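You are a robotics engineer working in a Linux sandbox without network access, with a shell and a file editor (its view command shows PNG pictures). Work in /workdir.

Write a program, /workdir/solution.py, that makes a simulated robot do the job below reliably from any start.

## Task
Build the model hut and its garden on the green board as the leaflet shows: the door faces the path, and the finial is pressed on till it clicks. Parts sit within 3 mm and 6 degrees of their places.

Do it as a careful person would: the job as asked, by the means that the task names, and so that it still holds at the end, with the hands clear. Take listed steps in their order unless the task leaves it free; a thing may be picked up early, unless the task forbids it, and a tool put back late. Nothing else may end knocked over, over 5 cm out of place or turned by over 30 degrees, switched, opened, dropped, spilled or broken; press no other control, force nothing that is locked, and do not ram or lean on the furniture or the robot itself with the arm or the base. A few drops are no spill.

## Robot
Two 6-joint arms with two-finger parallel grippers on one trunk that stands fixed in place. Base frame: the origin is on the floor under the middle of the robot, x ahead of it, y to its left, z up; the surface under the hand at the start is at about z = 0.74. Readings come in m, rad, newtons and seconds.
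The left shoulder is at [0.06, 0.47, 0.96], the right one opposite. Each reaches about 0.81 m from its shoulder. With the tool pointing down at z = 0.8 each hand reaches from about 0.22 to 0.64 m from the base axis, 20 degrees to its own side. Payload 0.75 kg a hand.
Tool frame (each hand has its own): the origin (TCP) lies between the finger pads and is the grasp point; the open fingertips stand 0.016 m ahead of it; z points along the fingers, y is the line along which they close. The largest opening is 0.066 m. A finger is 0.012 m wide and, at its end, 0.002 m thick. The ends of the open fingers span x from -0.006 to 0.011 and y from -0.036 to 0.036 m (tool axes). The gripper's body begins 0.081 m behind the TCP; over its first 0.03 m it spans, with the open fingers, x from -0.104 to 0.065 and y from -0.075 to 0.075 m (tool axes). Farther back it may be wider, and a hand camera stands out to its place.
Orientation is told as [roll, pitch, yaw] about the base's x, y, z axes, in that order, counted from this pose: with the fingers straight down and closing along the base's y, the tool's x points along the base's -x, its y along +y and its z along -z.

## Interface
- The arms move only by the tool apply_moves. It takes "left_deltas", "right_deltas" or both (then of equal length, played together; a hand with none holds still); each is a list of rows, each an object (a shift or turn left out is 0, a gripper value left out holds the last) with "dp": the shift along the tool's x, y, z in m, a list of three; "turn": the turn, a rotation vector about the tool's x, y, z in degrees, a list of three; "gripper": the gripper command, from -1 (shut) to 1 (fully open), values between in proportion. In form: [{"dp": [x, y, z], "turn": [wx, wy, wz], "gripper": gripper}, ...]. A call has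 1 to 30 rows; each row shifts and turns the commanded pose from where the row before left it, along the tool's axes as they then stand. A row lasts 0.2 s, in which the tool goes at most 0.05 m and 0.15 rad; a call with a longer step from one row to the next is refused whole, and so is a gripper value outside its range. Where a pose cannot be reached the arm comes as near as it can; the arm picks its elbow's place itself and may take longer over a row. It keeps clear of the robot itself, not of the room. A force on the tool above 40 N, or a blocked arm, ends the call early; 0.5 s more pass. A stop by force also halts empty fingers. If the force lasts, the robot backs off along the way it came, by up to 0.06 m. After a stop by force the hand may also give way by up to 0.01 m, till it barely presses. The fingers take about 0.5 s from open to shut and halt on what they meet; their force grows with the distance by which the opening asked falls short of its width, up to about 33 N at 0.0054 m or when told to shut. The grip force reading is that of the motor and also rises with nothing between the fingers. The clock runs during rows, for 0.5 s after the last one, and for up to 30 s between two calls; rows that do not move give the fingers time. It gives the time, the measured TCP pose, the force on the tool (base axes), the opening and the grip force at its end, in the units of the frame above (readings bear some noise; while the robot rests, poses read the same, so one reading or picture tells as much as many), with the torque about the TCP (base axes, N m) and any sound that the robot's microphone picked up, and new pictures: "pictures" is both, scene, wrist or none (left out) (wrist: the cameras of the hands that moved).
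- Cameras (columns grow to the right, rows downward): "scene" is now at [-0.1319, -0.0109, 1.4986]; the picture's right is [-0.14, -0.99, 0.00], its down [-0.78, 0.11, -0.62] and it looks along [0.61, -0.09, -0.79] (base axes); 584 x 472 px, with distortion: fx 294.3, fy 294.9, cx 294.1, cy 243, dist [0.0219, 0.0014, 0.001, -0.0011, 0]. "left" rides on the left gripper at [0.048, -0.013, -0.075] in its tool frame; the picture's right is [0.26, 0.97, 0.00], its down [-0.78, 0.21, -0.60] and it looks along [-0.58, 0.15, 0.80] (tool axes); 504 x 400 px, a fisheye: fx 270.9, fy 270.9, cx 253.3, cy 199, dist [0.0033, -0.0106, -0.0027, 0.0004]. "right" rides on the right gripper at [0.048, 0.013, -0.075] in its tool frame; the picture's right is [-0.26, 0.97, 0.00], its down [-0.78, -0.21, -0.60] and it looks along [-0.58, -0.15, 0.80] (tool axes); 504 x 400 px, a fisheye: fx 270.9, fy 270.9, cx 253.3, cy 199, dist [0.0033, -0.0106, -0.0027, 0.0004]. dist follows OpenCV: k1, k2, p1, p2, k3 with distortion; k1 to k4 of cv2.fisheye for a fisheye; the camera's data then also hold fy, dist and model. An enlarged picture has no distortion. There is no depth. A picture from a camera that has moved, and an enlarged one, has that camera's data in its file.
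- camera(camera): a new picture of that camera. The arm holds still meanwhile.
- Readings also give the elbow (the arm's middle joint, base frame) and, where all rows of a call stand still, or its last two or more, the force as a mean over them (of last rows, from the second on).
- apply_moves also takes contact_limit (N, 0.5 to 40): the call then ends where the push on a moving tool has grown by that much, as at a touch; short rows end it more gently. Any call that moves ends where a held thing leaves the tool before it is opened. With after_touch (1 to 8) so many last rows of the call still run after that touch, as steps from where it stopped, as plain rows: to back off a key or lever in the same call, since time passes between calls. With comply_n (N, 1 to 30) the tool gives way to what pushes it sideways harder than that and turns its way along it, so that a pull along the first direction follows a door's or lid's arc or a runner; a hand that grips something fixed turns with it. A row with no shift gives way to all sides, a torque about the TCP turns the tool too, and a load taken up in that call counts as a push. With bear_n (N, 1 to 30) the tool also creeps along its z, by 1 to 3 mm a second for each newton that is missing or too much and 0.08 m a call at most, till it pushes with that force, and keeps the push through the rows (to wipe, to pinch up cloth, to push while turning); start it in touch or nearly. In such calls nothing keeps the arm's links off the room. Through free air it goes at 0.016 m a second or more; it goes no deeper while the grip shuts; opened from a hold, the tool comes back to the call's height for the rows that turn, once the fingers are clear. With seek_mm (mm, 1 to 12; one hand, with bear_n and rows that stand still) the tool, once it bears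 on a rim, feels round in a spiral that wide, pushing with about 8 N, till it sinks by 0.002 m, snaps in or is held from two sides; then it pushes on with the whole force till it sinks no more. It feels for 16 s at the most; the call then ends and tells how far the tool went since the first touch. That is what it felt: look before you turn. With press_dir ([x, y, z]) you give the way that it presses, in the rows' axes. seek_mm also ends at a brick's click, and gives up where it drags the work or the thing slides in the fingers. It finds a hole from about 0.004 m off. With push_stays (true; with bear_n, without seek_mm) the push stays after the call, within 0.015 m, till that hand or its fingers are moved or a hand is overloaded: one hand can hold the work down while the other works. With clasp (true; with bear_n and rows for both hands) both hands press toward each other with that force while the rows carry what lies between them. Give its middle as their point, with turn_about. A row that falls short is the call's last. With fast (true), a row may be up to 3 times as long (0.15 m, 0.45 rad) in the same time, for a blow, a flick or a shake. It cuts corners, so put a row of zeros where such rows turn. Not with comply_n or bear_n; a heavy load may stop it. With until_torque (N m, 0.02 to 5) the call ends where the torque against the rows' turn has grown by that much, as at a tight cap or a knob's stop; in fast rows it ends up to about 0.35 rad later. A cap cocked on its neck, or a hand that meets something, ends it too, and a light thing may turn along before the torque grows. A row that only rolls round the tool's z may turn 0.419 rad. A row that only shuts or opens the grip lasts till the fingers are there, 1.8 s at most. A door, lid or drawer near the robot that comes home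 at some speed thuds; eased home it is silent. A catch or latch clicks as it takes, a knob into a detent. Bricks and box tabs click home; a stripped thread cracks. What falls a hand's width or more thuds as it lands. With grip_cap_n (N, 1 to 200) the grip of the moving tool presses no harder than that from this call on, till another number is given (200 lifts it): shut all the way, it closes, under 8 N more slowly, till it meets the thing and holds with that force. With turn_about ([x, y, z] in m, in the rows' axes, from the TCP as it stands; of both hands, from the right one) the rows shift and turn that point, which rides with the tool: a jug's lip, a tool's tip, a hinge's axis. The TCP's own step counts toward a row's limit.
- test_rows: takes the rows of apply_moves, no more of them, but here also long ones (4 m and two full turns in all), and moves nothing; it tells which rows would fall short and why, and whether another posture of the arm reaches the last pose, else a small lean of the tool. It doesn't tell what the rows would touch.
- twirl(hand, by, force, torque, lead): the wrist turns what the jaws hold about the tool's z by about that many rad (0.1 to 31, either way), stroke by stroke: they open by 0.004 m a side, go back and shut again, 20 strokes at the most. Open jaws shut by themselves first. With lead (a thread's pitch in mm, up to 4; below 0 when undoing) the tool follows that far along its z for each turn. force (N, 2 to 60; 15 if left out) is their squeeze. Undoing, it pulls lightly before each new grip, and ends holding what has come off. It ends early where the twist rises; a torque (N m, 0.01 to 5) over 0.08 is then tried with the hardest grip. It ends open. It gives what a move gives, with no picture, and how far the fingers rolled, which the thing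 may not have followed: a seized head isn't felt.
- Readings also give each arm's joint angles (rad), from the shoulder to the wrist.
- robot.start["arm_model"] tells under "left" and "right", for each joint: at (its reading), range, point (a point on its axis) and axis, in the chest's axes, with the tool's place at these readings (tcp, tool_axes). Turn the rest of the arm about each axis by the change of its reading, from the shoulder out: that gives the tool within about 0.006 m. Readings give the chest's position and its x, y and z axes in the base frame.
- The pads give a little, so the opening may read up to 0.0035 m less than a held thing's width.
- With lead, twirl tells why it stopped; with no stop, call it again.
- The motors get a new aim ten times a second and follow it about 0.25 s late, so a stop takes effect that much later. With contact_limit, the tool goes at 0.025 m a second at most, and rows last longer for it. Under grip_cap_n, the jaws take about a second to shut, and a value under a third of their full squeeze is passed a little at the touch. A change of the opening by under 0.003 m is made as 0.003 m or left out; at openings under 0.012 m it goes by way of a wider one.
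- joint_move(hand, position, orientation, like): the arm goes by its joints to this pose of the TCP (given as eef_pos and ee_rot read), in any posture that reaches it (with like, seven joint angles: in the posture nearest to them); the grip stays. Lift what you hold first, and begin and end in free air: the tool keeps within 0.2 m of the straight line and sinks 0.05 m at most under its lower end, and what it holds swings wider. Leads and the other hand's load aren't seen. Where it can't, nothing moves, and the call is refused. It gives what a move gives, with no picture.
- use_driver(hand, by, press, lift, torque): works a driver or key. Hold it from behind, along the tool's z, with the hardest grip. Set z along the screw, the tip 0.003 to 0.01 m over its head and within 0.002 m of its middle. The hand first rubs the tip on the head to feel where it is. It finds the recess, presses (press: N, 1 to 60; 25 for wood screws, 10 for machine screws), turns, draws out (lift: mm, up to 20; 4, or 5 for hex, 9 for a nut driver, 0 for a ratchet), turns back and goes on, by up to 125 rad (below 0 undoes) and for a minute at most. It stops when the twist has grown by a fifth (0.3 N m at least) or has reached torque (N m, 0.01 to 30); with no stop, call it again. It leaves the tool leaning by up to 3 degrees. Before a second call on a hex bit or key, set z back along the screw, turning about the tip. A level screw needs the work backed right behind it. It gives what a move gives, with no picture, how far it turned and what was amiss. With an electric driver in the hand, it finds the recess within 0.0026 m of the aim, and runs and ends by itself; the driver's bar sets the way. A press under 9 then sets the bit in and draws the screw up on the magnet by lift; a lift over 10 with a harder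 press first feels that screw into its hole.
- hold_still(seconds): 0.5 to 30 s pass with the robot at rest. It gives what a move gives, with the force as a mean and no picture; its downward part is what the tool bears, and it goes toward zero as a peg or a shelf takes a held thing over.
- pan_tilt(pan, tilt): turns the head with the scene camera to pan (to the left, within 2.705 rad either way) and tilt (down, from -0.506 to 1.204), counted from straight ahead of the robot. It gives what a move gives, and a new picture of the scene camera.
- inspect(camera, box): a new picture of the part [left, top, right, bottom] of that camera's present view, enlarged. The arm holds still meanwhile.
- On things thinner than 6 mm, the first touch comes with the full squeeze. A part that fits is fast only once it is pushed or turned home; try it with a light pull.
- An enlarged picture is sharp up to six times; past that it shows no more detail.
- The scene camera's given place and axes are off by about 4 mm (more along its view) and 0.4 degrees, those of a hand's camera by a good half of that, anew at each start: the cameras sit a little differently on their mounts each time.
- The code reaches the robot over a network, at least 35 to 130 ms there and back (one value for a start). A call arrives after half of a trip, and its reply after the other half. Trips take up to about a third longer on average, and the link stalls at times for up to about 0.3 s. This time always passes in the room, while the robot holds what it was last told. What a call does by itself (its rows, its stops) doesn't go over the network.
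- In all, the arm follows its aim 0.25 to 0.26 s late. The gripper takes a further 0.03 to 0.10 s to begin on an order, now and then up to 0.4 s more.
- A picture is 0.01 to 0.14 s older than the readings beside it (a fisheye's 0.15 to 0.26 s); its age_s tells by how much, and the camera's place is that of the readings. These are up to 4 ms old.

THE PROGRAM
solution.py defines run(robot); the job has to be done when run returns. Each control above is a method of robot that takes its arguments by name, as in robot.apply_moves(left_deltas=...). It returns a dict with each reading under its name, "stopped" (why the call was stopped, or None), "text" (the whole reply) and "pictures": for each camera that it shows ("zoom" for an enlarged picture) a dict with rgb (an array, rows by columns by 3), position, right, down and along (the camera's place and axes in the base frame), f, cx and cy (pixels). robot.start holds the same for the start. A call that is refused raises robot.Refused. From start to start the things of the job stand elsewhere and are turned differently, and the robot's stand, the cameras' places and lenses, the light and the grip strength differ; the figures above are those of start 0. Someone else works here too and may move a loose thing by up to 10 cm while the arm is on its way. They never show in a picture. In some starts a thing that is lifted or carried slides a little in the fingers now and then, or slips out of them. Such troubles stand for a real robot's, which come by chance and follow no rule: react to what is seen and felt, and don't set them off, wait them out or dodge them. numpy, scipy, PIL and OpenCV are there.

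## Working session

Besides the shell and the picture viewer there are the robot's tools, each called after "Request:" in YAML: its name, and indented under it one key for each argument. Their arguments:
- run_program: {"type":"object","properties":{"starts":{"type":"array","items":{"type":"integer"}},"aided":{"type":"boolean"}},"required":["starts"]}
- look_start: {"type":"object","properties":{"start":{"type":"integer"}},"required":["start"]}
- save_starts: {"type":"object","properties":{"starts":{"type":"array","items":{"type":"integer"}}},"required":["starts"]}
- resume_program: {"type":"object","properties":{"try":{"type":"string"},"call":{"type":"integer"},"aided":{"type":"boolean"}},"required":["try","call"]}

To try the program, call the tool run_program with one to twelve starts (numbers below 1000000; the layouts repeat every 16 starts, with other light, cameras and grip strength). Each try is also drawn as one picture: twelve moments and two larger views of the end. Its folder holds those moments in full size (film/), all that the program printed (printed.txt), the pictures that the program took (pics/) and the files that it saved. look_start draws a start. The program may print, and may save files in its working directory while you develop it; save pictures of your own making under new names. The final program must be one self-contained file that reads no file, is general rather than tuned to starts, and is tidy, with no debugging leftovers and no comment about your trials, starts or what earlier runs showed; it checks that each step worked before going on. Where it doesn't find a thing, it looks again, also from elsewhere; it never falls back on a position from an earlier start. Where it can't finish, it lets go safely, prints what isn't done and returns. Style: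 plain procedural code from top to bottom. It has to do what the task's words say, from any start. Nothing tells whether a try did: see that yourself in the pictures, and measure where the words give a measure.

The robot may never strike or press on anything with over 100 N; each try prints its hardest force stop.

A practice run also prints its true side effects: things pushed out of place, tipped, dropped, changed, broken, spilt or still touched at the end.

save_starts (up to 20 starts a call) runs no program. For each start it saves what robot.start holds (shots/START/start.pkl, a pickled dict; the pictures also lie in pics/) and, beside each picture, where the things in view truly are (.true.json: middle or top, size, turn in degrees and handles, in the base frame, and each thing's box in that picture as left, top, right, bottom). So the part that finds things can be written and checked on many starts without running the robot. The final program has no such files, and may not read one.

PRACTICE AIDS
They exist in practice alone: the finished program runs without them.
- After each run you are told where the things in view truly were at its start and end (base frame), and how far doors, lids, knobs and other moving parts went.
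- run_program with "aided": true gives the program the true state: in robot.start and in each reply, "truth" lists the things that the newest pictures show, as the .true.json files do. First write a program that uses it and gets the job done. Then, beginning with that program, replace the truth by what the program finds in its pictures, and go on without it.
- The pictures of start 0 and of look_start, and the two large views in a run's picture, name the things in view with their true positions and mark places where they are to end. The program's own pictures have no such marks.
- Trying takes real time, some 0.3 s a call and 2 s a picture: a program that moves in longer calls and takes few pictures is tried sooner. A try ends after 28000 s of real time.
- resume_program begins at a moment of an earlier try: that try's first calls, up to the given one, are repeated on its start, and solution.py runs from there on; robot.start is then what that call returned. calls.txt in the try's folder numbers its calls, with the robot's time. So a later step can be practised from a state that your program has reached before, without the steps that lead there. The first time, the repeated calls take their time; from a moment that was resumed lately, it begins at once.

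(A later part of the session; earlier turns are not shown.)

```bash
cd /workdir; cat src/e_find.py src/f_move.py
```

```text
# ---------------------------------------------------------------- finding things

RESTING = doubt((0.2, 0.2, 0.1), (0.05, 0.05, 0.1))
WORK_MIDDLE = np.array([0.45, 0.0, TABLE_Z])
HEAD_TILT = 0.9


def add_thing(world, name, form, parent=None, T=None, spread=RESTING):
    thing = track(world, body(name, form, T, parent), spread)
    thing.update(found=False, share=0.0, count=0)
    world['things'].append(thing)
    return thing


def make_world(robot):
    world = {'robot': robot, 'cover': np.zeros((0, 0)), 'tracked': [], 'things': [], 'sounds': ''}
    world['arms'] = [make_arm(world, side, robot.start) for side in SIDES]
    world['head'] = track(world, body('scene'), doubt((3, 3, 6), 0.4))
    world['board'] = add_thing(world, 'board', shape(board_solids(), block(260, 200, LAWN)))
    world['leaflet'] = add_thing(world, 'leaflet', shape(leaflet_solids()))
    world['trays'] = [add_thing(world, 'rack', tray_shape(rack_solids())), add_thing(world, 'tray', tray_shape(stand_solids()))]
    world['parts'] = [add_thing(world, name, SHAPES[name], tray, pose(np.array([x, y, TRAY_FLOOR]) * MM), doubt((0.6, 0.6, 0.1), 0.3))
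                      for tray, packed in zip(world['trays'], (RACK, TRAY)) for name, x, y in packed]
    for part in world['parts']:
        part['sunk'] = 0.0 if part['name'] in ROUND and part['name'] != 'trunk' else 0.013
        part['packed'] = make_step(part['name'], part['parent'], part['T'], part['sunk'])
    return world


def family(world, thing):
    return [other for other in world['things'] if rides_on(other, thing)]


def set_found(world, thing, found):
    for other in family(world, thing):
        other['found'] = found


def turns_of(thing):
    """The ways in which a thing may stand upright on the table."""
    period = SYMMETRY.get(thing['name'], 2 * np.pi)
    count = max(1, int(np.ceil(period * min(thing['reach'], 0.1) / 0.013)))
    return [pose((0, 0, TABLE_Z), rot_z(period * k / count)) for k in range(count)]


def floor_at(world, places):
    """How far above the table the surface lies at these places: a tray's floor or the lawn."""
    rise = np.zeros(len(places))
    for thing, height in zip(world['trays'] + [world['board']], (TRAY_FLOOR, TRAY_FLOOR, LAWN)):
        if thing['found']:
            rise[np.all(np.abs(carry(inverse(placed(thing)), places)[:, :2]) < thing['skin'][:, :2].max(0), -1)] = height * MM
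    return rise


def scan(world, view, thing, stances, centre, radius):
    """Slides a thing over a disc of the table in each stance; gives its likeliest poses, the best first."""
    pixel = length(centre - placed(view['camera'])[:3, 3]) / view['focal'][0]
    step = max(1.8 * pixel, min(thing['reach'], 0.15) / 14)
    grid = np.mgrid[-radius:radius:step, -radius:radius:step, 0:1].reshape(3, -1).T
    grid = grid[length(grid) < radius] + centre * (1, 1, 0)
    grid[:, 2] = floor_at(world, grid)
    grid = grid[np.all(np.abs(pixels(view, grid + TABLE_Z * UP) / view['size'] - 0.5) < 0.5, -1)]
    seen_at = on_level(view, view['centre'], TABLE_Z) * (1, 1, 0)
    clear = {**view, 'hidden': 0 * view['hidden']}
    guesses = []
    for stance in stances:
        thing['parent'], thing['T'] = None, shifted(stance, seen_at)
        edges = expected_edges(clear, family(world, thing), spacing=4.0)
        order = np.random.default_rng(1).permutation(np.flatnonzero(edges['coloured']))
        points, places = edge_places(edges) - seen_at, grid
        for count, finer in ((24, 3), (120, 1)):
            pick = order[:count]
            if len(pick) < 6 or len(places) == 0:
                break
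            spots = pixels(view, places[:, None] + points[pick])
            width = max(1.5, step / pixel * finer / 3)
            score = agreement(view, spots, edges['across'][pick], edges['change'][pick], width).mean(1)
            best = np.argsort(-score)[:40]
            if finer == 1:
                guesses += [(score[k], shifted(stance, places[k])) for k in best]
            places = (places[best, None] + np.mgrid[-1:2, -1:2, 0:1].reshape(3, -1).T * step / finer).reshape(-1, 3)
    poses, others = [], without(known(world), *family(world, thing))
    for _, T in sorted(guesses, key=lambda guess: -guess[0])[:400]:
        new = all(length((T - other)[:3, 3]) > 3 * step or length(vector_of(T[:3, :3].T @ other[:3, :3])) > 0.6 for other in poses)
        if new and len(poses) < 4 and all(gap_between(thing, other, inverse(placed(other)) @ T, 0) > -8 * MM for other in others):
            poses.append(T)
    return poses


def find(world, camera, thing, stances, centre, radius, least=0.55):
    """Seeks a thing around a spot with a camera. Each likely pose is checked in an enlarged picture; the best is kept."""
    set_found(world, thing, False)
    attach(world, thing, None)
    start = remember(world)
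    best = least, start
    for T in scan(world, take(world, camera, centre, radius + min(thing['reach'], 0.05)), thing, stances, centre, radius):
        recall(world, start)
        put(world, thing, None, T, adjoint(pose(turn=T[:3, :3].T)) @ doubt((4, 4, 0.2), (0.05, 0.05, 3)))
        view = take(world, camera, middle_of(thing), thing['reach'] + 0.02)
        if fit(world, [view], known(world) + family(world, thing), [thing], best[0]):
            best = thing['share'], remember(world)
            if best[0] > 0.8:
                break
    recall(world, best[1])
    set_found(world, thing, best[1] is not start)
    return thing['found']


def aim_head(world, pan, tilt):
    picture = world['robot'].pan_tilt(pan=pan, tilt=tilt)['pictures']['scene']
    head = world['head']
    put(world, head, None, given_pose(picture), doubt((3, 3, 6), 0.4))
    head.update(given=given_pose(picture), whole=make_view(picture, head))


def survey(world):
    """Finds the board, the trays with their parts and the leaflet; the head turns aside for what it doesn't see ahead."""
    needed = [world['board']] + world['trays']
    for pan in (0.0, 0.45, -0.45):
        missing = [thing for thing in needed if not thing['found']]
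        if missing:
            aim_head(world, pan, HEAD_TILT)
        for thing in missing:
            find(world, world['head'], thing, turns_of(thing), WORK_MIDDLE + (0, 0.5 * pan, 0), 0.6 - 0.4 * abs(pan))
    aim_head(world, 0.0, HEAD_TILT)
    facing = [pose((0, 0, TABLE_Z), rot_z(a * DEG)) for a in range(-120, -59, 4)]
    find(world, world['head'], world['leaflet'], facing, WORK_MIDDLE + (0.25, 0, 0), 0.35, 0.2)
    return all(thing['found'] for thing in needed)


# ---------------------------------------------------------------- moving an arm

def true_joints(arm, T=None):
    """The readings at which the hand will truly be at a pose, the present one if none is given."""
    return arm['q'] if T is None else joints_for(arm, T @ inverse(arm['hand']['T'])) - arm['offsets']


def hand_at(arm, q):
    return tool_at(arm, q + arm['offsets'])


def take_in(world, arm, reply):
    side = arm['name']
    note(world, arm, read_pose(reply, side))
    arm['opening'] = reply[side + '_gripper_width'] / MM
    arm['force'] = np.array(reply.get(side + '_mean force', reply[side + '_force']))
    arm['lead'] = lead_of(arm, arm['force'], reply[side + '_moment'])
    world['sounds'] += str(reply.get('heard') or '')


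def play(world, arm, rows, **options):
    """Runs rows and lets the arm come to rest; tells whether the rows ran to their end."""
    for first in range(0, len(rows), 26):
        rest = [{}] * (4 if first + 26 >= len(rows) else 0)
        reply = world['robot'].apply_moves(**{arm['name'] + '_deltas': rows[first:first + 26] + rest}, **options)
        take_in(world, arm, reply)
        if reply['stopped']:
            return False
    return True


def rows_through(arm, aims, pace):
    """Rows that take the aim through these joint angles, at most pace mm a row; None is a pause."""
    rows, q = [], arm['q'] + arm['lead']
    T = tool_at(arm, q)
    for aim in aims:
        if aim is None:
            rows.append({})
            continue
        way = [tool_at(arm, between) for between in np.linspace(q, aim, 7)]
        steps = np.array([step_of(inverse(a) @ b) for a, b in zip(way, way[1:])])
        count = int(np.ceil(6 * max(length(steps[:, :3]).max() / (pace * MM), length(steps[:, 3:]).max() / (0.0033 * pace), 1e-6)))
        for between in np.linspace(q, aim, count + 1)[1:]:
            following = tool_at(arm, between)
            step = step_of(inverse(T) @ following)
            rows.append({'dp': step[:3].tolist(), 'turn': np.degrees(step[3:]).tolist()})
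            T = following
        q = aim
    return rows


def follow(world, arm, path, pace=40.0):
    """Takes the joints through a path of readings, aiming ahead by what sag and friction hold back."""
    aims, q = [], arm['q']
    slack = arm['lead'] - friction_of(arm, q)[0]
    for goal in path:
        if goal is not None:
            sag, friction = friction_of(arm, goal)
            slack, q = np.clip(np.clip(slack, -friction, friction) + 2 * (goal - q), -friction, friction), goal
        aims.append(None if goal is None else goal + sag + slack)
    return play(world, arm, rows_through(arm, aims, pace))


def straight(arm, start, goal, step=0.008):
    """Readings along the straight way between two poses of the hand."""
    way = step_of(inverse(start) @ goal)
    count = 1 + int(max(length(way[:3]) / step, length(way[3:]) / 0.1))
    return [true_joints(arm, start @ step_pose(way * k / count)) for k in range(1, count + 1)]


def error_of(arm, goal, point):
    """The shift of a point of the hand and the turn that would bring the hand to the goal, in the room's axes."""
    T = placed(arm['hand'])
    return np.concatenate([carry(goal, point) - carry(T, point), vector_of(goal[:3, :3] @ T[:3, :3].T)])


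GRID = np.mgrid[-4:5, -4:5, -4:5].reshape(3, -1).T


def creep(world, arm, shift, point, push=0.0):
    """Shifts a point of the hand by a little. The step is the one that is likeliest to do it, given how far each joint
    is from overcoming its friction. A push that is pent up counts toward the shift, so repeated steps press no harder;
    push is the force with which the point is to bear on what is under it."""
    effect = jacobian(arm, arm['q'] + arm['offsets'], carry(placed(arm['hand']), point))
    rates = np.linalg.inv(effect)[:, :3]
    sag, friction = friction_of(arm, arm['q'])
    slack, best = arm['lead'] - sag + GIVE * effect[2] * push, shift - UP * push * 2 * MM
    edge = np.clip(slack, -friction, friction)
    slack = edge + np.sign(slack) * np.maximum(np.abs(slack) - 1.15 * friction - 0.0005, 0)
    for size in (12.0, 4.0, 1.3, 0.4, 0.12):
        steps = best + GRID * size * MM
        cost = 0.1 * (length(steps - shift) / (MM + 3 * MM * push)) ** 2
        for scale in (1.0,) if push else (0.8, 1.0, 1.2):
            pull = steps @ rates.T + slack + (scale - 1) * edge
            moved = (pull - np.clip(pull, -scale * friction, scale * friction)) @ effect[:3].T
            cost += (((moved - shift) / (np.array([0.2, 0.2, 0.7]) * MM)) ** 2).sum(1)
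        best = steps[cost.argmin()]
    count = 1 + int(length(best) / (10 * MM))
    return play(world, arm, [{'dp': (tool_at(arm, arm['q'] + arm['lead'])[:3, :3].T @ best / count).tolist()}] * count)


def set_grip(world, arm, opening, **options):
    return play(world, arm, [{'gripper': float(np.clip(opening / (FULL_OPENING / 2) - 1, -1, 1))}], **options)


# ---------------------------------------------------------------- free ways

def obstacles(world, arm, *left_out):
    """The shapes that the arm has to keep clear of, each with the inverse of its pose."""
    things = [thing for thing in without(known(world), *left_out) if not rides_on(thing, arm)]
    found = [(thing, inverse(placed(thing))) for thing in things]
    for other in without(world['arms'], arm):
        found += [(piece, inverse(placed(other['hand']) @ at)) for piece, at in hand_pieces(other, other['opening'])]
    return found


def clearance(pieces, poses, fixed, enough=0.03):
    """The least gap that pieces riding on a hand leave to the table and the obstacles, over poses of the hand."""
    middles = np.array([carry(inverse(back), form['middle']) for form, back in fixed]).reshape(-1, 3)
    reaches = np.array([form['reach'] for form, _ in fixed])
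    for T in poses:
        for piece, at in pieces:
            here = T @ at
            enough = min(enough, (piece['skin'] @ here[2, :3]).min() + here[2, 3] - TABLE_Z)
            for k in np.flatnonzero(length(middles - carry(here, piece['middle'])) < reaches + piece['reach'] + enough):
                enough = gap_between(piece, fixed[k][0], fixed[k][1] @ here, enough)
            if enough < -0.002:
                return enough
    return enough


def carried(arm):
    return hand_pieces(arm, arm['opening']) + ([] if arm['holds'] is None else [(arm['holds'], arm['holds']['T'])])


def travel(world, arm, goal, pace=40.0):
    """Goes to a pose by the lowest way that keeps clear of all that is known."""
    start, end = arm['q'], true_joints(arm, goal)
    pieces, fixed = carried(arm), obstacles(world, arm)
    best = None
    for rise in (0.0, 0.02, 0.04, 0.07, 0.1, 0.14, 0.19, 0.25):
        path = [start, end]
        if rise > 0:
            top = max(hand_at(arm, q)[2, 3] for q in path) + rise - 0.02
            path = [start, raised(arm, start, top), raised(arm, end, top), end]
        way = np.concatenate([np.linspace(a, b, 2 + int(length((b - a) * (0.6, 0.6, 0.4, 0.2, 0.2, 0.1)) / 0.012))
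                              for a, b in zip(path, path[1:])])
        poses = [hand_at(arm, q) for q in way]
        gaps = np.array([clearance(pieces + [forearm_piece(arm, T)], [T], fixed) for T in poses])
        due = [gaps[k] - 0.002 + 0.3 * length(np.array(poses)[:, :3, 3] - poses[k][:3, 3]) for k in (0, -1)]
        spare = (gaps - np.minimum(np.min(due, 0), 0.018)).min()
        if best is None or spare > best[0]:
            best = spare, path
        if spare >= 0:
            break
    path = best[1]
    return follow(world, arm, path[1:] if len(path) == 2 else [path[1], None, path[2], None, path[3]], pace)


def raised(arm, q, height):
    """Readings with the hand straight above where it is at q, or swung up from the shoulder if that is out of reach."""
    T = hand_at(arm, q)
    rise = max(height - T[2, 3], 0.0)
    for share in (1.0, 0.75, 0.5, 0.25, 0.0):
        above = shifted(T, UP * rise * share)
        if leeway(arm, above) > -0.03:
            break
    return true_joints(arm, above) - (0, rise * (1 - share) / length(T[:2, 3] - arm['shoulder'][:2]), 0, 0, 0, 0)


def other_arm(world, arm):
    return without(world['arms'], arm)[0]


def park(world, arm):
    goal = pose((0.3, np.sign(arm['shoulder'][1]) * 0.55, 1.08), FINGERS_DOWN)
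    if length(error_of(arm, goal, np.zeros(3))[:3]) > 0.04:
        travel(world, arm, goal)


def pointing(heading_of_tilt, tilt, roll):
    """A hand's turn: fingers leaning by tilt towards a heading, rolled about their own axis."""
    return rot_z(heading_of_tilt) @ rot_y(-tilt) @ FINGERS_DOWN @ rot_z(roll)


def peer(world, arm, target, roll, swing, height):
    """Takes a hand to where its camera looks at a spot on the table; tells whether it found such a place."""
    park(world, other_arm(world, arm))
    away = np.arctan2(*(target - arm['shoulder'])[1::-1])
    for rise, back, tilt in product((height, height + 0.06, height + 0.13), (0, 0.04, 0.08, 0.12), (10, 20, 30, 40)):
        turn = pointing(away + swing * DEG, tilt * DEG, roll * DEG)
        aside = turn @ (0.55 * rise, 0, -0.8 * rise) - back * rot_z(away)[:, 0]
        goal = pose((target + aside) * (1, 1, 0) + UP * (TABLE_Z + rise), turn)
        if leeway(arm, goal) > 0.03 and clearance(carried(arm), [goal], obstacles(world, arm)) > 0.025:
            return travel(world, arm, goal)
    return False
```

```bash
cd /workdir; cat src/g_plan.py src/i_recover.py src/j_board.py src/z_run.py
```

```text
# ---------------------------------------------------------------- choosing a grip

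# For each kind of part: the heading of the line along which the fingers close, the width there,
# the height at which the fingers cross the part's axis, and the lowest height that they reach.
GRIPS = {'post': [(90, 20, 66, 53)], 'plain wall': [(90, 6, 63, 55.5)],
         'door wall': [(90, 6, 63, 55.5), (270, 6, 63, 55.5)], 'window wall': [(90, 6, 63, 55.5), (270, 6, 63, 55.5)],
         'fence': [(90, 6, 31, 20), (0, 52, 31, 20)], 'barrel': [(0, 26, 32, 20)], 'finial': [(0, 24, 8.5, 3)],
         'large roof': [(0, 28, 36, 29.8)], 'medium roof': [(0, 28, 28, 22)], 'small roof': [(0, 14, 34, 28)],
         'trunk': [(0, 16, 45, 33)], 'wide crown': [(0, 56, 12, 4)], 'small crown': [(0, 40, 10, 3)]}
HOVER = 0.035
EASY, HARDEST = 2.5, 20.0  # costs of a plan


def grips_of(name):
    """The poses of a hand that holds such a part, in the part's frame, with the width held and a cost."""
    for across, width, cross, low in GRIPS[name]:
        for tilt in np.radians(np.arange(-60, 61, 6)):
            beyond = min((cross + 2 * abs(np.sin(tilt)) - low - 5 * abs(np.sin(tilt))) / np.cos(tilt), 16.0)
            turn = pointing((across - 90) * DEG, tilt, 0)
            middle = UP * (low + 5 * abs(np.sin(tilt)) + beyond * np.cos(tilt))
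            yield pose((middle + turn[:, 2] * (beyond - FINGERTIP)) * MM, turn), width, ((tilt - 0.15) / 0.7) ** 2


def alike(name, T):
    """All poses in which a part looks the same as at T."""
    period = SYMMETRY.get(name, 2 * np.pi) or np.pi / 12
    return [T @ pose(turn=rot_z(a)) for a in np.arange(0, 2 * np.pi - 0.01, period)]


def opening_for(width):
    return min(width + 16, FULL_OPENING)


def reach_cost(arm, T, rise):
    room = min(leeway(arm, T), leeway(arm, shifted(T, UP * rise)) + 0.02)
    return np.inf if room < -0.012 else (0.05 / max(room, 0.005)) ** 2 + 0.15 * joints_for(arm, T)[3] ** 2


def room_cost(world, arm, part, at, T, opening, fixed):
    """What it costs that the hand at T comes near other things, or hides the part at its pose from the scene camera."""
    palm, *fingers = hand_pieces(arm, opening)
    poses = [shifted(T, UP * rise) for rise in (0, 0.015, 0.035)]
    gap = min(0.35 * clearance([palm, forearm_piece(arm, T)], poses, fixed + [(part, inverse(at))], 0.035) - 0.0005,
              clearance(fingers, poses, fixed, 0.012))
    if gap < 0.0003:
        return np.inf
    eye = placed(world['head'])[:3, 3]
    points = carry(at, part['skin'][::1 + len(part['skin']) // 40])
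    far = cast([body('piece', piece, T @ offset) for piece, offset in [palm] + fingers], eye, unit(points - eye))[0]
    return (0.003 / gap) ** 2 + 0.8 * np.mean(far < length(points - eye))


def best_end(world, arm, part, options, grip, opening, fixed, bound=np.inf):
    """The cheapest of a part's poses [(cost of reach, pose), ...] for a hand that holds it so."""
    best = bound, None
    for cost, at in options:
        if cost < best[0]:
            cost += room_cost(world, arm, part, at, at @ grip, opening, fixed)
            best = (cost, at) if cost < best[0] else best
    return best if best[1] is not None else (np.inf, None)


def ranked(arm, name, T, grip, rise):
    return sorted([(reach_cost(arm, at @ grip, rise), at) for at in alike(name, T)], key=lambda option: option[0])


def plan(world, part, start, goal, depth, bound=HARDEST):
    """The best way to take a part from one pose to another: (cost, arm, the hand's pose in the part's frame, width)."""
    drafts = []
    fixed = [(thing, inverse(placed(thing))) for thing in without(known(world), part)]
    for arm in world['arms']:
        for grip, width, cost in grips_of(part['name']):
            goals = ranked(arm, part['name'], goal, grip, depth + 0.02)
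            if goals[0][0] < np.inf:
                starts = ranked(arm, part['name'], start, grip, HOVER)
                drafts.append((cost + starts[0][0] + goals[0][0], cost, arm, grip, width, starts, goals))
    best = bound, None, None, None
    for least, cost, arm, grip, width, starts, goals in sorted(drafts, key=lambda draft: draft[0]):
        if least < best[0]:
            cost += best_end(world, arm, part, goals, grip, opening_for(width), fixed, best[0] - cost - starts[0][0])[0]
            if cost < np.inf:
                first, at = best_end(world, arm, part, starts, grip, opening_for(width), fixed, best[0] - cost)
                best = best if at is None else (cost + first, arm, inverse(start) @ at @ grip, width)
    return best


def free_spots(world, part):
    """The poses in which a part can stand free, on the lawn or on the table between the trays.
    Those that both arms reach best come first."""
    board = world['board']
    holes = skin_of([solid for solid in board['solids'] if solid['stuff'] == 'hole'])[:, :2]
    foot = part['skin'][part['skin'][:, 2] < part['skin'][:, 2].min() + 1.5 * MM] * (1, 1, 0)
    foot = np.concatenate([foot, foot / 2]) * min(1.0, 0.035 / length(foot).max())
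    front = min(carry(placed(tray), tray['skin'])[:, 0].min() for tray in world['trays'])
    period = SYMMETRY.get(part['name'], 2 * np.pi)
    spots = []
    for x, y in np.mgrid[front:0.6:0.012, -0.15:0.15:0.012].reshape(2, -1).T:
        for turn in np.arange(0, period - 0.01, np.pi / 6) if period else [0.0]:
            T = pose((x, y, TABLE_Z), rot_z(turn))
            sole = carry(inverse(placed(board)) @ T, foot)[:, :2]
            if np.all(np.abs(sole) < (0.126, 0.096)):
                if 'roof' in part['name'] or length(sole[:, None] - holes).min() > 6 * MM:
                    spots.append((board, shifted(T, UP * LAWN * MM)))
            elif x > front + part['reach'] and np.any(np.abs(sole.mean(0)) > (0.13, 0.1)):
                if all(np.any(np.abs(carry(inverse(placed(tray)), T[:3, 3])[:2]) > TRAY_HALF * MM) for tray in world['trays']):
                    spots.append((None, T))
    for base, T in sorted(spots, key=lambda spot: max(length(spot[1][:3, 3] - arm['shoulder']) for arm in world['arms'])):
        others = [(thing, inverse(placed(thing))) for thing in without(known(world), part, base)]
        if clearance([(part, np.eye(4))], [shifted(T, UP * 0.016)], others, 0.015) > 0.012:
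            yield T


def plan_via(world, part, goal, depth, bound):
    """A spot where a part is left to be taken anew, by the other hand as a rule, and the plan to bring it there."""
    best, tried = (bound, None, None), []
    for T in free_spots(world, part):
        if all(length((T - other)[:2, 3]) > 0.035 or abs(wrapped(heading(T) - heading(other))) > 0.4 for other in tried):
            tried.append(T)
            second = plan(world, part, T, goal, depth, best[0] - 0.3)
            first = plan(world, part, placed(part), T, 0.0, best[0] - second[0]) if second[1] else second
            if first[1] is not None:
                best = first[0] + second[0], T, first
            if len(tried) >= (12 if best[1] is not None else 30):
                break
    return best[1:]


def make_step(name, base, T, depth):
    """A kind of part, what it is set on, its pose there and how deep it goes in.
    Its home is where it belongs on the board or tray, wherever the parts under it have got to."""
    return {'name': name, 'base': base, 'T': T, 'home': T, 'depth': depth, 'part': None, 'guides': [], 'failures': 0,
            'view': max(0.75 * SHAPES[name]['reach'] + 0.015, 0.035)}


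def stand_at(world, part, T):
    return make_step(part['name'], world['board'], inverse(placed(world['board'])) @ T, 0.0)


def make_steps(world):
    """The leaflet's steps in their order."""
    x, y = HUT
    steps = [('post', 'board', (a, b, 10), 0, 10) for a, b in POST_HOLES]
    steps += [('door wall', 'board', (x, y - 38, LAWN), 0, 70), ('window wall', 'board', (x + 38, y, LAWN), 90, 70),
              ('window wall', 'board', (x - 38, y, LAWN), -90, 70), ('plain wall', 'board', (x, y + 38, LAWN), 180, 70),
              ('large roof', 'board', (x, y, 82), 0, 8), ('medium roof', 'large roof', (0, 0, 28), 0, 14),
              ('small roof', 'medium roof', (0, 0, 20), 0, 14), ('finial', 'small roof', (0, 0, 24.3), 0, 13.5),
              ('trunk', 'board', (*TREE_HOLE, 10), 0, 10), ('wide crown', 'trunk', (0, 0, 55), 0, 40),
              ('small crown', 'trunk', (0, 0, 79), 0, 16)]
    steps += [('fence', 'board', (a, b, 10), 0, 10) for a, b in FENCE_SLOTS] + [('barrel', 'board', (*BARREL_HOLE, 10), 0, 10)]
    named = {thing['name']: thing for thing in world['things']}
    steps = [make_step(name, named[base], pose(np.array(place) * MM, rot_z(turn * DEG)), depth * MM)
             for name, base, place, turn, depth in steps]
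    for step in steps[4:9]:
        step['guides'] = [post for post in steps[:4] if length((post['T'] - step['T'])[:2, 3]) < 60 * MM]
    for step, below in product(steps, steps):
        if step['base']['name'] == below['name']:
            step['home'] = below['home'] @ step['T']
    return steps


def seat_of(step):
    return placed(step['base']) @ step['T']


def home_of(step):
    return placed(root_of(step['base'])) @ step['home']


# ---------------------------------------------------------------- when something isn't where it should be

def confirm(world, camera, thing):
    """Tells whether a camera sees a thing about where it is believed to be."""
    set_found(world, thing, False)
    start = remember(world)
    shaken(world, thing, 2.5, 1.5)
    view = take(world, camera, middle_of(thing), thing['reach'] + 0.02)
    set_found(world, thing, fit(world, [view], known(world) + family(world, thing), [thing], 0.6))
    if not thing['found']:
        recall(world, start)
    return thing['found']


def seek(world, thing):
    """Finds a thing again: around where it was, with the scene camera and from three sides with a hand's, then all over."""
    centre, stances = middle_of(thing) * (1, 1, 0) + UP * (TABLE_Z + 0.02), turns_of(thing)
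    arm = min(world['arms'], key=lambda arm: length(centre - arm['shoulder']))
    for roll in (None, 0, 120, -120):
        if roll is None or peer(world, arm, centre, roll, 0, 0.17):
            camera = world['head'] if roll is None else arm['camera']
            if confirm(world, camera, thing) or find(world, camera, thing, stances, centre, 0.12):
                return True
    park(world, arm)
    spots = [np.array([x, y, centre[2]]) for x in (0.25, 0.45, 0.65) for y in np.arange(-0.6, 0.61, 0.2)]
    return any(find(world, world['head'], thing, stances, spot, 0.15) for spot in sorted(spots, key=lambda spot: length(spot - centre)))


def review(world):
    """Checks the board and all that is built on it. A part that is not in its seat any more counts as still to do."""
    for arm in world['arms']:
        park(world, arm)
    board, built = world['board'], [step for step in world['steps'] if step['part'] is not None]
    for step in built:
        seat(world, step, step['part'])
    if not seek(world, board):
        return
    fit(world, [take(world, world['head'], carry(placed(board), (x, 0, 0.07)), 0.12) for x in (-0.05, 0.07)], known(world))
    exposed = [step for k, step in enumerate(built)
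               if all(length((later['home'] - step['home'])[:2, 3]) > 40 * MM for later in built[k + 1:])]
    for step in [step for step in exposed if not seated(step, step['part']) or step['part']['share'] < 0.5]:
        part = step['part']
        arm = min(world['arms'], key=lambda arm: length(middle_of(part) - arm['shoulder']))
        if not any(peer(world, arm, middle_of(part), roll, 0, 0.17) and look_at(world, arm, part, board) and seated(step, part)
                   for roll in (0, 120, -120)):
            step['part'] = None
            park(world, arm)
            seek(world, part)


def withdraw(world, arm):
    """Takes a hand away after a failure. A part that has slipped out of it is taken to lie below."""
    part = arm['holds']
    if part is not None and not holding(arm):
        T = pose(placed(part)[:3, 3] * (1, 1, 0) + UP * TABLE_Z, rot_z(heading(placed(part))))
        put(world, part, None, shifted(T, UP * floor_at(world, T[None, :3, 3])[0]), RESTING)
        part['found'], part['sunk'], arm['holds'] = False, 0.0, None
    if arm['holds'] is None:
        set_grip(world, arm, opening_for(arm['width']))
    follow(world, arm, [raised(arm, arm['q'], placed(arm['hand'])[2, 3] + height) for height in (0.01, 0.02, 0.04, 0.07)], 15.0)
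    park(world, arm)


def set_aside(world, arm):
    """Stands the held part where it was packed or on a free spot, so that the hand is empty."""
    part = arm['holds']
    stands = [part['packed']] + [stand_at(world, part, T) for T in islice(free_spots(world, part), 0, 400, 10)]
    for step in islice((step for step in stands if spin_for(world, arm, step) is not None), 3):
        if place(world, arm, step):
            return
        withdraw(world, arm)
        if arm['holds'] is None:
            return


# ---------------------------------------------------------------- getting ready

def calibrate(world, arm):
    """Looks at the board and at the arm's own tray from several sides, which tells how its readings are off.
    If the board has been moved meanwhile, the pictures don't agree, and it begins again."""
    board = world['board']
    own = [middle_of(part) for part in world['parts'] if middle_of(part)[1] * arm['shoulder'][1] > 0]
    for _ in range(3):
        start, lawn = remember(world), middle_of(board)
        tray = np.mean(own or [lawn], 0)
        for target, roll, swing, height in ((lawn, 0, 0, 0.14), (lawn, 80, 25, 0.14), (lawn, 155, -15, 0.12), (tray, 110, 0, 0.12),
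                                            (tray, 10, 30, 0.12), (tray, -80, -30, 0.12), (lawn, -150, 20, 0.12), (lawn, -70, -25, 0.12)):
            if peer(world, arm, target, roll, swing, height):
                fit(world, [take(world, arm['camera'])], known(world), [board] if target is lawn else [], 0.45)
        park(world, arm)
        if confirm(world, world['head'], board):
            return
        recall(world, start)
        if not seek(world, board):
            return


def imagined(name, form, T):
    return {**body(name, form, T), 'found': True}


def hardship(world, T, index, bound):
    """What it would cost to set in the part of a step if the board lay at T."""
    built = [imagined(step['name'], SHAPES[step['name']], T @ step['home']) for step in world['steps'][:index + 1]]
    scene = {**world, 'things': [world['leaflet'], imagined('board', world['board'], T)] + world['trays'] + built}
    return plan(scene, built[-1], built[-1]['T'], built[-1]['T'], world['steps'][index]['depth'], bound)[0]


# ---------------------------------------------------------------- the job

def next_part(world, name):
    """A part of this kind that isn't built in yet; one that is already out of its tray comes first."""
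    used = [step['part'] for step in world['steps']]
    parts = [part for part in without(world['parts'], *used) if part['name'] == name]
    for part in sorted(parts, key=lambda part: (not part['found'], any(part['parent'] is tray for tray in world['trays']))):
        if part['found'] or seek(world, part):
            return part
    return None


def bring(world, step):
    """Moves a part of the step's kind to its seat or, if no hand can do that well, to a spot where it is taken anew."""
    part = next_part(world, step['name'])
    if part is None:
        return False
    target = step
    cost, arm, grip, width = plan(world, part, placed(part), seat_of(step), step['depth'])
    if cost > EASY:
        spot, first = plan_via(world, part, seat_of(step), step['depth'], cost - 0.5)
        if spot is not None:
            target, (cost, arm, grip, width) = stand_at(world, part, spot), first
    if arm is None:
        return False
    done = grasp(world, arm, part, grip, width) and lift(world, arm) and place(world, arm, target)
    for again in (True, False):
        if not done:
            withdraw(world, arm)
            review(world)
            done = again and holding(arm) and place(world, arm, target)
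        if done or arm['holds'] is None:
            break
    if done:
        target['part'] = part
        return True
    if arm['holds'] is not None:
        set_aside(world, arm)
        park(world, arm)
    if arm['holds'] is None:
        seek(world, part)
    return False


def build(world):
    """Does the leaflet's steps in their order, as far as they can be done."""
    while world['board']['found'] and all(arm['holds'] is None for arm in world['arms']):
        if all(step['part'] is not None for step in world['steps']):
            review(world)
        step = next((step for step in world['steps'] if step['part'] is None), None)
        if step is None or step['failures'] >= 6:
            return
        step['failures'] += 0.5 if bring(world, step) else 1
        if step['name'] == 'finial' and step['part'] is not None:
            for _ in range(4):
                if 'snap' not in world['sounds']:
                    press(world, step)
                    centre_roofs(world, step)


def run(robot):
    world = make_world(robot)
    world['steps'] = make_steps(world)
    for arm in world['arms']:
        park(world, arm)
    if survey(world):
        for arm in world['arms'][::-1]:
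            calibrate(world, arm)
        build(world)
    for arm in world['arms']:
        park(world, arm)
    missing = [step['name'] for step in world['steps'] if step['part'] is None]
    if 'snap' not in world['sounds']:
        missing.append('click of the finial')
    print('Not done: ' + ', '.join(missing) if missing else 'The hut and its garden are built.')
```

```bash
cd /workdir; cat src/h_handle.py dev/hooks.py
```

```text
# ---------------------------------------------------------------- looking from close by

def shaken(world, thing, shift, turn):
    """Allows for a thing having slid on what it stands on (mm, degrees)."""
    loosen(world, thing, adjoint(pose(turn=placed(thing)[:3, :3].T)) @ doubt((shift, shift, 0.0), (0.0, 0.0, turn)))


def slid(world, arm, shift, turn):
    """Allows for the held part having slid between the pads (mm, degrees)."""
    part = arm['holds']
    loosen(world, part, adjoint(inverse(part['T'])) @ doubt(shift * np.array([1, 0.1, 1]), turn * np.array([0.15, 1, 0.15])))


def seat(world, step, part):
    """Believes a part to be in its seat, give or take the play that it has there."""
    loose = 1.3 if part['name'] == 'large roof' else 0.5
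    put(world, part, step['base'], step['T'], doubt((loose, loose, 0.8), 0.3 if 'roof' in part['name'] else 1.0))


def jostled(world, step):
    """Allows for what a touch at this step's seat does to the board and to the parts nearby."""
    shaken(world, root_of(step['base']), 1.0, 0.3)
    for other in world['steps']:
        if other['part'] is not None and length((home_of(other) - home_of(step))[:2, 3]) < 60 * MM:
            seat(world, other, other['part'])


def look(world, arm, part, base, point, radius):
    """Looks at a spot with the hand's camera and the scene camera; tells whether the part and the base are there.
    While they match the pictures poorly, they are sought again as if they had moved farther."""
    views = [take(world, arm['camera']), take(world, arm['camera'], point, radius), take(world, world['head'], point, 0.14)]
    needed = without([part, base], None)
    start = remember(world)
    best = 0.0, start
    for more in (0.0, 3.0, 8.0):
        recall(world, start)
        if part is arm['holds']:
            slid(world, arm, more, 2 * more)
        else:
            loosen(world, part, doubt(more * np.array([1, 1, 0.5]), more * np.array([0.5, 0.5, 1])))
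        if base is not None:
            shaken(world, root_of(base), more, more / 3)
        if fit(world, views, known(world), needed):
            score = min(thing['share'] for thing in needed) - 0.018 * more
            best = (score, remember(world)) if score > best[0] else best
        if best[0] > 0.75:
            break
    recall(world, best[1])
    return best[1] is not start


def look_at(world, arm, part, base=None):
    return look(world, arm, part, base, middle_of(part), part['reach'] + 0.015)


# ---------------------------------------------------------------- fine moves

def glide(world, arm, goal, point, above, pace=4.0):
    """Creeps up or down till a point of the hand is a height above where the goal has it, keeping over the goal."""
    for _ in range(4 + int(abs(error_of(arm, goal, point)[2] + above) / (pace * MM))):
        shift = error_of(arm, goal, point)[:3] + UP * above
        if abs(shift[2]) < (0.7 + 0.1 * above / MM) * MM:
            break
        shift[2] = np.clip(shift[2], -pace * MM, pace * MM)
        if not creep(world, arm, shift, point):
            return False
    return True


def trim(world, arm, goal, point):
    """Creeps sideways till a point of the hand is over where the goal has it."""
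    for _ in range(4):
        shift = error_of(arm, goal, point)[:3] * (1, 1, 0)
        if length(shift) < 0.8 * MM or not creep(world, arm, shift, point):
            break


def lined_up(arm, goal):
    error = error_of(arm, goal, np.zeros(3))
    return length(error[3:]) < 1.5 * DEG and length(error[:2]) < 4 * MM


def line_up(world, arm, goal, above):
    """Brings the hand over the goal. It comes from higher up and a little rolled, so that all joints are under way."""
    over = shifted(goal, UP * above)
    if not lined_up(arm, goal):
        height = max(placed(arm['hand'])[2, 3] - over[2, 3], 4 * MM)
        if not follow(world, arm, straight(arm, placed(arm['hand']), shifted(over, UP * height)), 15.0):
            return False
    before = shifted(over, UP * 5 * MM) @ pose(turn=rot_z(1.5 * DEG))
    return follow(world, arm, straight(arm, placed(arm['hand']), before) + [None, true_joints(arm, over)], 10.0)


def rise(world, arm, height):
    T = placed(arm['hand'])
    return follow(world, arm, straight(arm, T, shifted(T, UP * height)), 15.0)


# ---------------------------------------------------------------- taking a part

def holding(arm):
    return arm['holds'] is not None and abs(arm['opening'] - arm['width'] + 1) < 3


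def grasp(world, arm, part, grip, width):
    """Closes the hand on a part, if that is found about where it was believed to be."""
    arm['width'], centre, planned = width, np.zeros(3), placed(part) @ grip
    park(world, other_arm(world, arm))
    if not (set_grip(world, arm, opening_for(width)) and travel(world, arm, shifted(planned, UP * (HOVER + 0.01)))):
        return False
    shaken(world, root_of(part), 1.0, 0.3)
    if not (look_at(world, arm, part) and length((placed(part) @ grip - planned)[:3, 3]) < 12 * MM
            and line_up(world, arm, placed(part) @ grip, 0.014) and look_at(world, arm, part)):
        return False
    goal = placed(part) @ grip
    if not glide(world, arm, goal, centre, 0.0, 5.0):
        return False
    for _ in range(3):
        error = error_of(arm, goal, centre)[:3]
        if abs(error @ goal[:3, 1]) > 0.6 * MM or length(error) > 1.8 * MM:
            creep(world, arm, error, centre)
    set_grip(world, arm, 0.0)
    if abs(arm['opening'] - width + 1) > 3:
        return False
    shaken(world, root_of(part), 2.0, 0.7)
    off = step_of(inverse(placed(arm['hand'])) @ placed(part) @ grip) * (1, 0, 1, 0, 1, 0)
    put(world, part, arm['hand'], step_pose(off) @ inverse(grip), adjoint(grip) @ doubt((1.2, 0.3, 1.2), (0.4, 1.5, 0.6)))
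    arm['holds'] = part
    return True


def lift(world, arm):
    """Draws the held part straight up out of whatever it stands in."""
    part = arm['holds']
    return (glide(world, arm, placed(arm['hand']), part['T'][:3, 3], part['sunk'] + 0.007, 5.0) and rise(world, arm, 0.017)
            and holding(arm) and look_at(world, arm, part))


# ---------------------------------------------------------------- setting a part in its place

def mouth_of(step):
    """The part's pose where it begins to enter. Posts that guide it count as they really stand."""
    T = shifted(seat_of(step), UP * step['depth'])
    if not step['guides']:
        return T
    due = np.array([T[:3, 3] + 0.79 * (seat_of(guide) - T)[:3, 3] * (1, 1, 0) for guide in step['guides']])
    off = np.array([carry(placed(guide['part']) @ inverse(seat_of(guide)), point) for guide, point in zip(step['guides'], due)]) - due
    arms = due - due.mean(0)
    turn = np.cross(arms, off)[:, 2].sum() / (arms ** 2).sum()
    return pose(T[:3, 3] + off.mean(0), rot_z(turn) @ T[:3, :3])


PUSHES = (0.0, 1.0, 2.5, 2.5, 2.5, 4.0)


def sink(world, arm, mouth, home, foot, depth):
    """Comes down softly on the mouth and goes on towards home, pressing a little harder while the part doesn't move.
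    It ends just short of the bottom, for a push on that would drag the work sideways. Gives the way that is left."""
    for _ in range(10):
        shift = error_of(arm, mouth, foot)[:3]
        if shift[2] > -1.5 * MM:
            break
        shift[2] = -3 * MM if shift[2] < -7 * MM else -2 * MM if shift[2] < -5 * MM or length(shift[:2]) < 0.8 * MM else -MM
        creep(world, arm, shift, foot)
    short, stuck = min(0.2 * depth, 1.4 * MM + 0.03 * depth), 0
    while True:
        shift = error_of(arm, mouth, foot)[:3]
        left, inside = depth - shift[2], shift[2] > 3.5 * MM
        if left < short + 0.8 * MM or stuck >= (1 if left < short + 2 * MM else len(PUSHES)):
            return left
        down = 1.5 * MM if stuck else min(left - short, (6 if inside else 3) * MM)
        aside = (0.7 * error_of(arm, home, foot)[:3] if inside else shift) + rot_z(2.1 * stuck)[:, 0] * 0.7 * MM * (stuck > 2)
        moved = creep(world, arm, aside * (1, 1, 0) - UP * down, foot, PUSHES[stuck])
        stuck = 0 if moved and error_of(arm, mouth, foot)[2] - shift[2] > 0.7 * MM else stuck + 1


def miss_of(step, part):
    """How far a part's foot is beside its home and above it, and by how much the part is turned or leans."""
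    T = inverse(home_of(step)) @ placed(part)
    period = SYMMETRY.get(part['name'], 2 * np.pi)
    return length(T[:2, 3]), T[2, 3], max(lean(T), abs(wrapped(heading(T), period)) if period else 0.0)


def seated(step, part):
    beside, above, turn = miss_of(step, part)
    return beside < (2.6 if step['depth'] else 15) * MM and abs(above) < 3 * MM and turn < 5 * DEG


DITHER = [np.zeros(3)] * 2 + [rot_z(2.4 * k)[:, 0] * 0.35 * np.sqrt(k + 2) * MM for k in range(5)]


def aim(world, arm, step, spin, aside):
    """Holds the part over its mouth and looks at both; tells whether they are seen."""
    part = arm['holds']
    for _ in range(3):
        line_up(world, arm, shifted(mouth_of(step), aside) @ spin @ inverse(part['T']), 0.011)
        shaken(world, root_of(step['base']), 0.4, 0.1)
        slid(world, arm, 0.4, 0.5)
        if not (holding(arm) and look(world, arm, part, step['base'], mouth_of(step)[:3, 3], step['view'])):
            return False
        if lined_up(arm, mouth_of(step) @ spin @ inverse(part['T'])):
            break
    return True


def insert(world, arm, step, spin):
    """Brings the held part into its seat. If it sticks on the way, it is lifted and tried again a little aside."""
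    part, enough = arm['holds'], 3 * MM + min(0.25 * step['depth'], 8 * MM)
    for aside in DITHER:
        if not aim(world, arm, step, spin, aside):
            return False
        hold, foot = spin @ inverse(part['T']), part['T'][:3, 3]
        mouth = shifted(mouth_of(step), aside) @ hold
        left = sink(world, arm, mouth, home_of(step) @ hold, foot, step['depth'])
        jostled(world, step)
        if left < enough and holding(arm):
            slid(world, arm, 1.5, 1.0)
            look_at(world, arm, part)
            if miss_of(step, part)[1] < enough + MM:
                if step['depth']:
                    trim(world, arm, home_of(step) @ spin @ inverse(part['T']), part['T'][:3, 3])
                return holding(arm)
        glide(world, arm, mouth, foot, 0.011, 6.0)
        jostled(world, step)
        slid(world, arm, 2.0, 3.0)
    return False


def release(world, arm, step):
    """Opens the fingers, takes the hand up and looks whether the part and the posts beside it sit as they should."""
    part, arm['holds'] = arm['holds'], None
    set_grip(world, arm, opening_for(arm['width']))
    rise(world, arm, HOVER)
    jostled(world, step)
    if step['depth']:
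        seat(world, step, part)
    else:
        put(world, part, step['base'], step['T'], doubt((2, 2, 0.3), (0.3, 0.3, 2)))
    part['sunk'] = step['depth']
    return (look_at(world, arm, part, root_of(step['base'])) and seated(step, part)
            and all(miss_of(guide, guide['part'])[2] < 2.5 * DEG for guide in step['guides']))


def spin_for(world, arm, step):
    """Of the ways in which the held part may be turned in its seat, the one that suits the hand best, if any does."""
    part = arm['holds']
    grip = inverse(part['T'])
    options = ranked(arm, part['name'], seat_of(step), grip, step['depth'] + 0.02)
    at = best_end(world, arm, part, options, grip, opening_for(arm['width']), obstacles(world, arm))[1]
    return None if at is None else inverse(seat_of(step)) @ at


def place(world, arm, step):
    """Takes the held part to its place; tells whether it sits there."""
    part, spin = arm['holds'], spin_for(world, arm, step)
    if spin is None or not travel(world, arm, shifted(mouth_of(step), UP * 0.028) @ spin @ inverse(part['T'])):
        return False
    shaken(world, root_of(step['base']), 1.5, 0.5)
    slid(world, arm, 1.5, 2.0)
    return (holding(arm) and look(world, arm, part, step['base'], mouth_of(step)[:3, 3], step['view'] + 0.02)
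            and insert(world, arm, step, spin) and release(world, arm, step))


# ---------------------------------------------------------------- the finial

TIP = UP * FINGERTIP * MM


def plan_press(world, finial):
    """An arm and its hand's pose in the finial's frame, with a fingertip on either shoulder of the cone.
    An arm yields towards its own shoulder when it pushes, so the fingers close along that line and can't slide off."""
    choices = []
    for arm, tilt, at in product(world['arms'], np.radians(np.arange(-28, 29, 4)), alike('finial', placed(finial))):
        between = np.array([0, -4.8 * np.sin(tilt), 28.0 - 7.5 * np.cos(tilt)]) * MM
        T = at @ pose(between, rot_x(tilt) @ FINGERS_DOWN) @ pose(-TIP)
        askew = unit((T[:3, 3] - arm['shoulder'])[:2]) @ T[:2, 0]
        away = length(error_of(arm, T, TIP) * (1, 1, 1, 0.1, 0.1, 0.1))
        choices.append((reach_cost(arm, T, 0.02) + (tilt / 0.3) ** 2 + 6 * askew ** 2 + away, arm, inverse(placed(finial)) @ T))
    return min(choices, key=lambda choice: choice[0])[1:]


def press(world, step):
    """Presses on the finial, harder and harder, till it clicks."""
    finial = step['part']
    arm, grip = plan_press(world, finial)
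    park(world, other_arm(world, arm))
    travel(world, arm, shifted(placed(finial) @ grip, UP * 0.035))
    set_grip(world, arm, 12.0)
    line_up(world, arm, placed(finial) @ grip, 0.018)
    shaken(world, world['board'], 1.0, 0.3)
    if not look(world, arm, finial, world['board'], middle_of(finial), 0.035):
        return
    goal = placed(finial) @ grip
    glide(world, arm, goal, TIP, 0.0015, 3.0)
    trim(world, arm, goal, TIP)
    outward = unit((goal[:3, 3] - arm['shoulder']) * (1, 1, 0))
    for push in (2, 6, 10, 14, 18, 22, 26, 30):
        shift = error_of(arm, goal, TIP)[:3] * (1, 1, 0) + outward * 0.08 * push * MM - UP * MM
        if not creep(world, arm, shift, TIP, push) or 'snap' in world['sounds']:
            break
    creep(world, arm, error_of(arm, goal, TIP)[:3] * (1, 1, 0), TIP, push / 3)
    glide(world, arm, goal, TIP, 0.012, 6.0)
    rise(world, arm, 0.02)
    set_grip(world, arm, 40.0)
    jostled(world, step)
    look(world, arm, finial, world['board'], middle_of(finial) - UP * 0.03, 0.08)


def centre_roofs(world, step):
    """The roofs have play on the walls, and the press may have shifted them; they are moved back by the finial."""
    finial = step['part']
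    for _ in range(2):
        if max(miss_of(other, other['part'])[0] for other in world['steps'] if other['part'] is not None
               and rides_on(finial, other['part'])) < 2 * MM:
            return
        _, arm, grip, width = plan(world, finial, placed(finial), placed(finial), 0.0)
        if arm is None:
            return
        if grasp(world, arm, finial, grip, width):
            look_at(world, arm, finial, world['board'])
            foot = finial['T'][:3, 3]
            trim(world, arm, shifted(placed(arm['hand']), 1.3 * (home_of(step) - placed(finial))[:3, 3]), foot)
            release(world, arm, step)
        else:
            set_grip(world, arm, opening_for(width))
            rise(world, arm, HOVER)


# ======== dev hooks
import pickle, time, traceback, os
np.set_printoptions(linewidth=200,suppress=True,precision=2)
def fmt(v,p=1): return '['+' '.join(('%.'+str(p)+'f')%x for x in np.ravel(v))+']'
def sd(T):
    s=step_of(T); return fmt(s[:3]*1e3)+fmt(s[3:]/DEG)
DBG={'n':0,'log':open('log.txt','w'),'t':0,'calls':0,'steps':[]}
def log(*a): print('%d c%d t%.0f'%(DBG['n'],DBG['calls'],DBG['t']),*a,file=DBG['log'],flush=True)
def overlay(view,groups,sc=1.0,label=''):
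    im=np.clip(view['rgb'][:,:,::-1],0,255).astype(np.uint8).copy()
    cs,_=cv2.findContours(view['hidden'].copy(),cv2.RETR_LIST,cv2.CHAIN_APPROX_SIMPLE)
    cv2.drawContours(im,cs,-1,(255,128,0),1)
    for e in groups:
        if e['view'] is not view or not len(e['owner']): continue
        sp=pixels(view,edge_places(e)); like=e.get('like',np.ones(len(sp)))*(np.abs(e.get('miss',0))<0.9*e['grain'])
        for p,l,c in zip(sp,like,e['coloured']):
            cv2.circle(im,tuple((p*16).astype(int)),13,((255,0,0) if c else (255,255,0)) if l>0.2 else ((0,0,255) if c else (255,0,255)),-1,cv2.LINE_AA,4)
    cv2.putText(im,label,(3,16),0,0.55,(0,0,255),2)
    return im
_all_edges=all_edges
def all_edges(*a):
    DBG['groups']=_all_edges(*a); return DBG['groups']
_fit=fit
def fit(world,views,things,needed=(),least=0.5,**k):
    t=time.process_time(); before=[placed(x) for x in needed]
    r=world.pop('robot'); keep=pickle.dumps((world,[{**v,'rgb':v['rgb'].astype(np.uint8),'log':None,'blurred':{}} for v in views],things,needed,least)); world['robot']=r
    ok=_fit(world,views,things,needed,least,**k)
    if (not ok or any(x['share']<0.6 for x in needed)) and DBG.setdefault('kept',0)<6: DBG['kept']+=1; open('k%03d.pkl'%(DBG['n']+1),'wb').write(keep)
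    pass; DBG['n']+=1; t=time.process_time()-t
    for i,v in enumerate(views): cv2.imwrite('f%03d_%d.jpg'%(DBG['n'],i),overlay(v,DBG['groups'],1,'%d %s'%(DBG['n'],ok)),[1,88])
    log('fit',[v['camera']['parent']['name'][0] for v in views],ok,'%.1fs'%t,' '.join('%s %.2f/%d %s'%(x['name'],x['share'],x['count'],sd(inverse(b)@placed(x))) for x,b in zip(needed,before)),'|',*['%s=%.2f/%d'%(x['name'][:8],x['share'],x['count']) for x in known(world) if x['count']>=15 and x['share']<0.35])
    return ok
class Spy:
    def __init__(s,robot): s.r=robot; s.start=robot.start; s.Refused=robot.Refused
    def __getattr__(s,name):
        def f(**k):
            r=getattr(s.r,name)(**k); DBG['rows']=k; DBG['calls']+=1; DBG['t']=r.get('t',DBG['t'])
            odd=[l for l in r['text'].split('\n') if l and not any(l.startswith(x) for x in('left_','right_','chest','head','t:','left joints allow','right joints allow'))] if name=='apply_moves' else []
            if r.get('stopped') or odd: log('REPLY',r.get('stopped'),odd,[(k,r[k]) for k in r if not k.startswith(('left','right','chest','head','t','pict','stopped'))])
            print(DBG['calls'],name,r['text'],file=DBG.setdefault('texts',open('texts.txt','a')),flush=True)
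            if 'truth' in r: DBG['truth']=r['truth']
            return r
        return f
_creep=creep
def creep(world,arm,shift,point,*a,**k):
    T=placed(arm['hand']); q=arm['q']; shift=np.array(shift); lead=arm['lead']
    r=_creep(world,arm,shift,point,*a,**k)
    moved=-error_of(arm,T,point)
    log('  cr',fmt(shift*1e3),a,k or '','left',fmt((shift-moved[:3])*1e3),'sl',fmt((arm['lead']-friction_of(arm,q)[0])/friction_of(arm,q)[1]),'F',fmt(arm['force'],0),'w%.1f'%arm['opening'])
    DBG['steps'].append((arm['name'],arm['holds'] and arm['holds']['name'],q,lead,arm['q'],arm['lead'],shift,moved,DBG['rows']))
    return r
def traced(name,before=None,after=None):
    f=globals()[name]
    def g(*a,**k):
        log('>',name,before(*a,**k) if before else '')
        r=f(*a,**k)
        log('<',name,r if not isinstance(r,float) else '%.4f'%r,after(*a,**k) if after else '')
        return r
    globals()[name]=g
er=lambda arm,goal,point=np.zeros(3): (lambda e:fmt(-e[:3]*1e3)+fmt(-e[3:]/DEG))(error_of(arm,goal,point))
traced('grasp',lambda w,arm,part,grip,width:'%s %s tilt %.0f'%(arm['name'],part['name'],np.arcsin(grip[2,0])/DEG),lambda w,arm,part,grip,width:'w%.1f %s'%(arm['opening'],sd(part['T']@grip)))
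traced('lift')
traced('sink',lambda w,arm,goal,home,foot,d:er(arm,goal,foot),lambda w,arm,goal,home,foot,d:er(arm,goal,foot))
offs=lambda w,*a:' '.join('%.1f'%(miss_of(s,s['part'])[0]/MM) for s in w['steps'][8:12] if s['part'])
traced('press',offs,lambda w,s:offs(w)+' '+w['sounds'])
traced('centre_roofs',None,offs)
traced('review',None,lambda w:[s['name'] for s in w['steps'] if s['part'] is None][:2])
traced('seek',lambda w,t:t['name']+fmt(placed(t)[:3,3]*1e3,0),lambda w,t:t['name']+sd(placed(t)))
traced('set_aside')
traced('withdraw')
traced('line_up',lambda w,arm,goal,ab:er(arm,goal),lambda w,arm,goal,ab:er(arm,goal))
def _pl(w,arm,step): DBG['part']=arm['holds']; return step['name']+('' if step['depth'] else ' via')
traced('place',_pl,lambda w,arm,step:fmt(np.array(miss_of(step,DBG['part']))/(MM,MM,DEG)))
def state(world):
    for arm in world['arms']:
        s=lambda x:np.sqrt(np.diag(world['cover'])[x['slot']])*1e3
        log(arm['name'],'dq',fmt(arm['offsets']*1e3,0),'+-',fmt(s(arm),0),'cam',sd(inverse(arm['camera']['given'])@arm['camera']['T']),'+-',fmt(s(arm['camera'])[:3]),'wob',sd(arm['hand']['T']))
    log('head',sd(inverse(world['head']['given'])@world['head']['T']),'board',sd(placed(world['board'])),'rack',sd(placed(world['trays'][0])),sd(placed(world['trays'][1])))
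def dump(world,name='world.pkl'):
    r=world.pop('robot'); pickle.dump(world,open(name,'wb')); world['robot']=r
def raw(world,cam,point=None,radius=None,tag=''):
    v=take(world,cam,point,radius); DBG['n']+=1
    cv2.imwrite('f%03d_0.jpg'%DBG['n'],cv2.putText(v['rgb'][:,:,::-1].astype(np.uint8).copy(),'%d %s'%(DBG['n'],tag),(3,16),0,0.55,(0,0,255),2),[1,92]); log('raw',tag)
    return v
def resume(robot,path):
    world=pickle.load(open(path,'rb')); world['robot']=Spy(robot); return world
_bring=bring
def bring(world,step):
    dump(world,'w%d.pkl'%DBG['calls']); log('DUMP',step['name']); DBG['world']=world
    t=time.process_time(); r=_bring(world,step)
    if not r: log('!FAIL')
    return r
_run=run
def run(robot):
    try: _run(Spy(robot))
    except Exception: print(traceback.format_exc()[-700:])
    log('END',*['%s%s'%(x['name'][:2],fmt(np.array(miss_of(x,x['part']))/(MM,MM,DEG))) for x in DBG.get('world',{'steps':[]})['steps'] if x['part']]); pickle.dump(DBG['steps'],open('steps.pkl','wb'))
```

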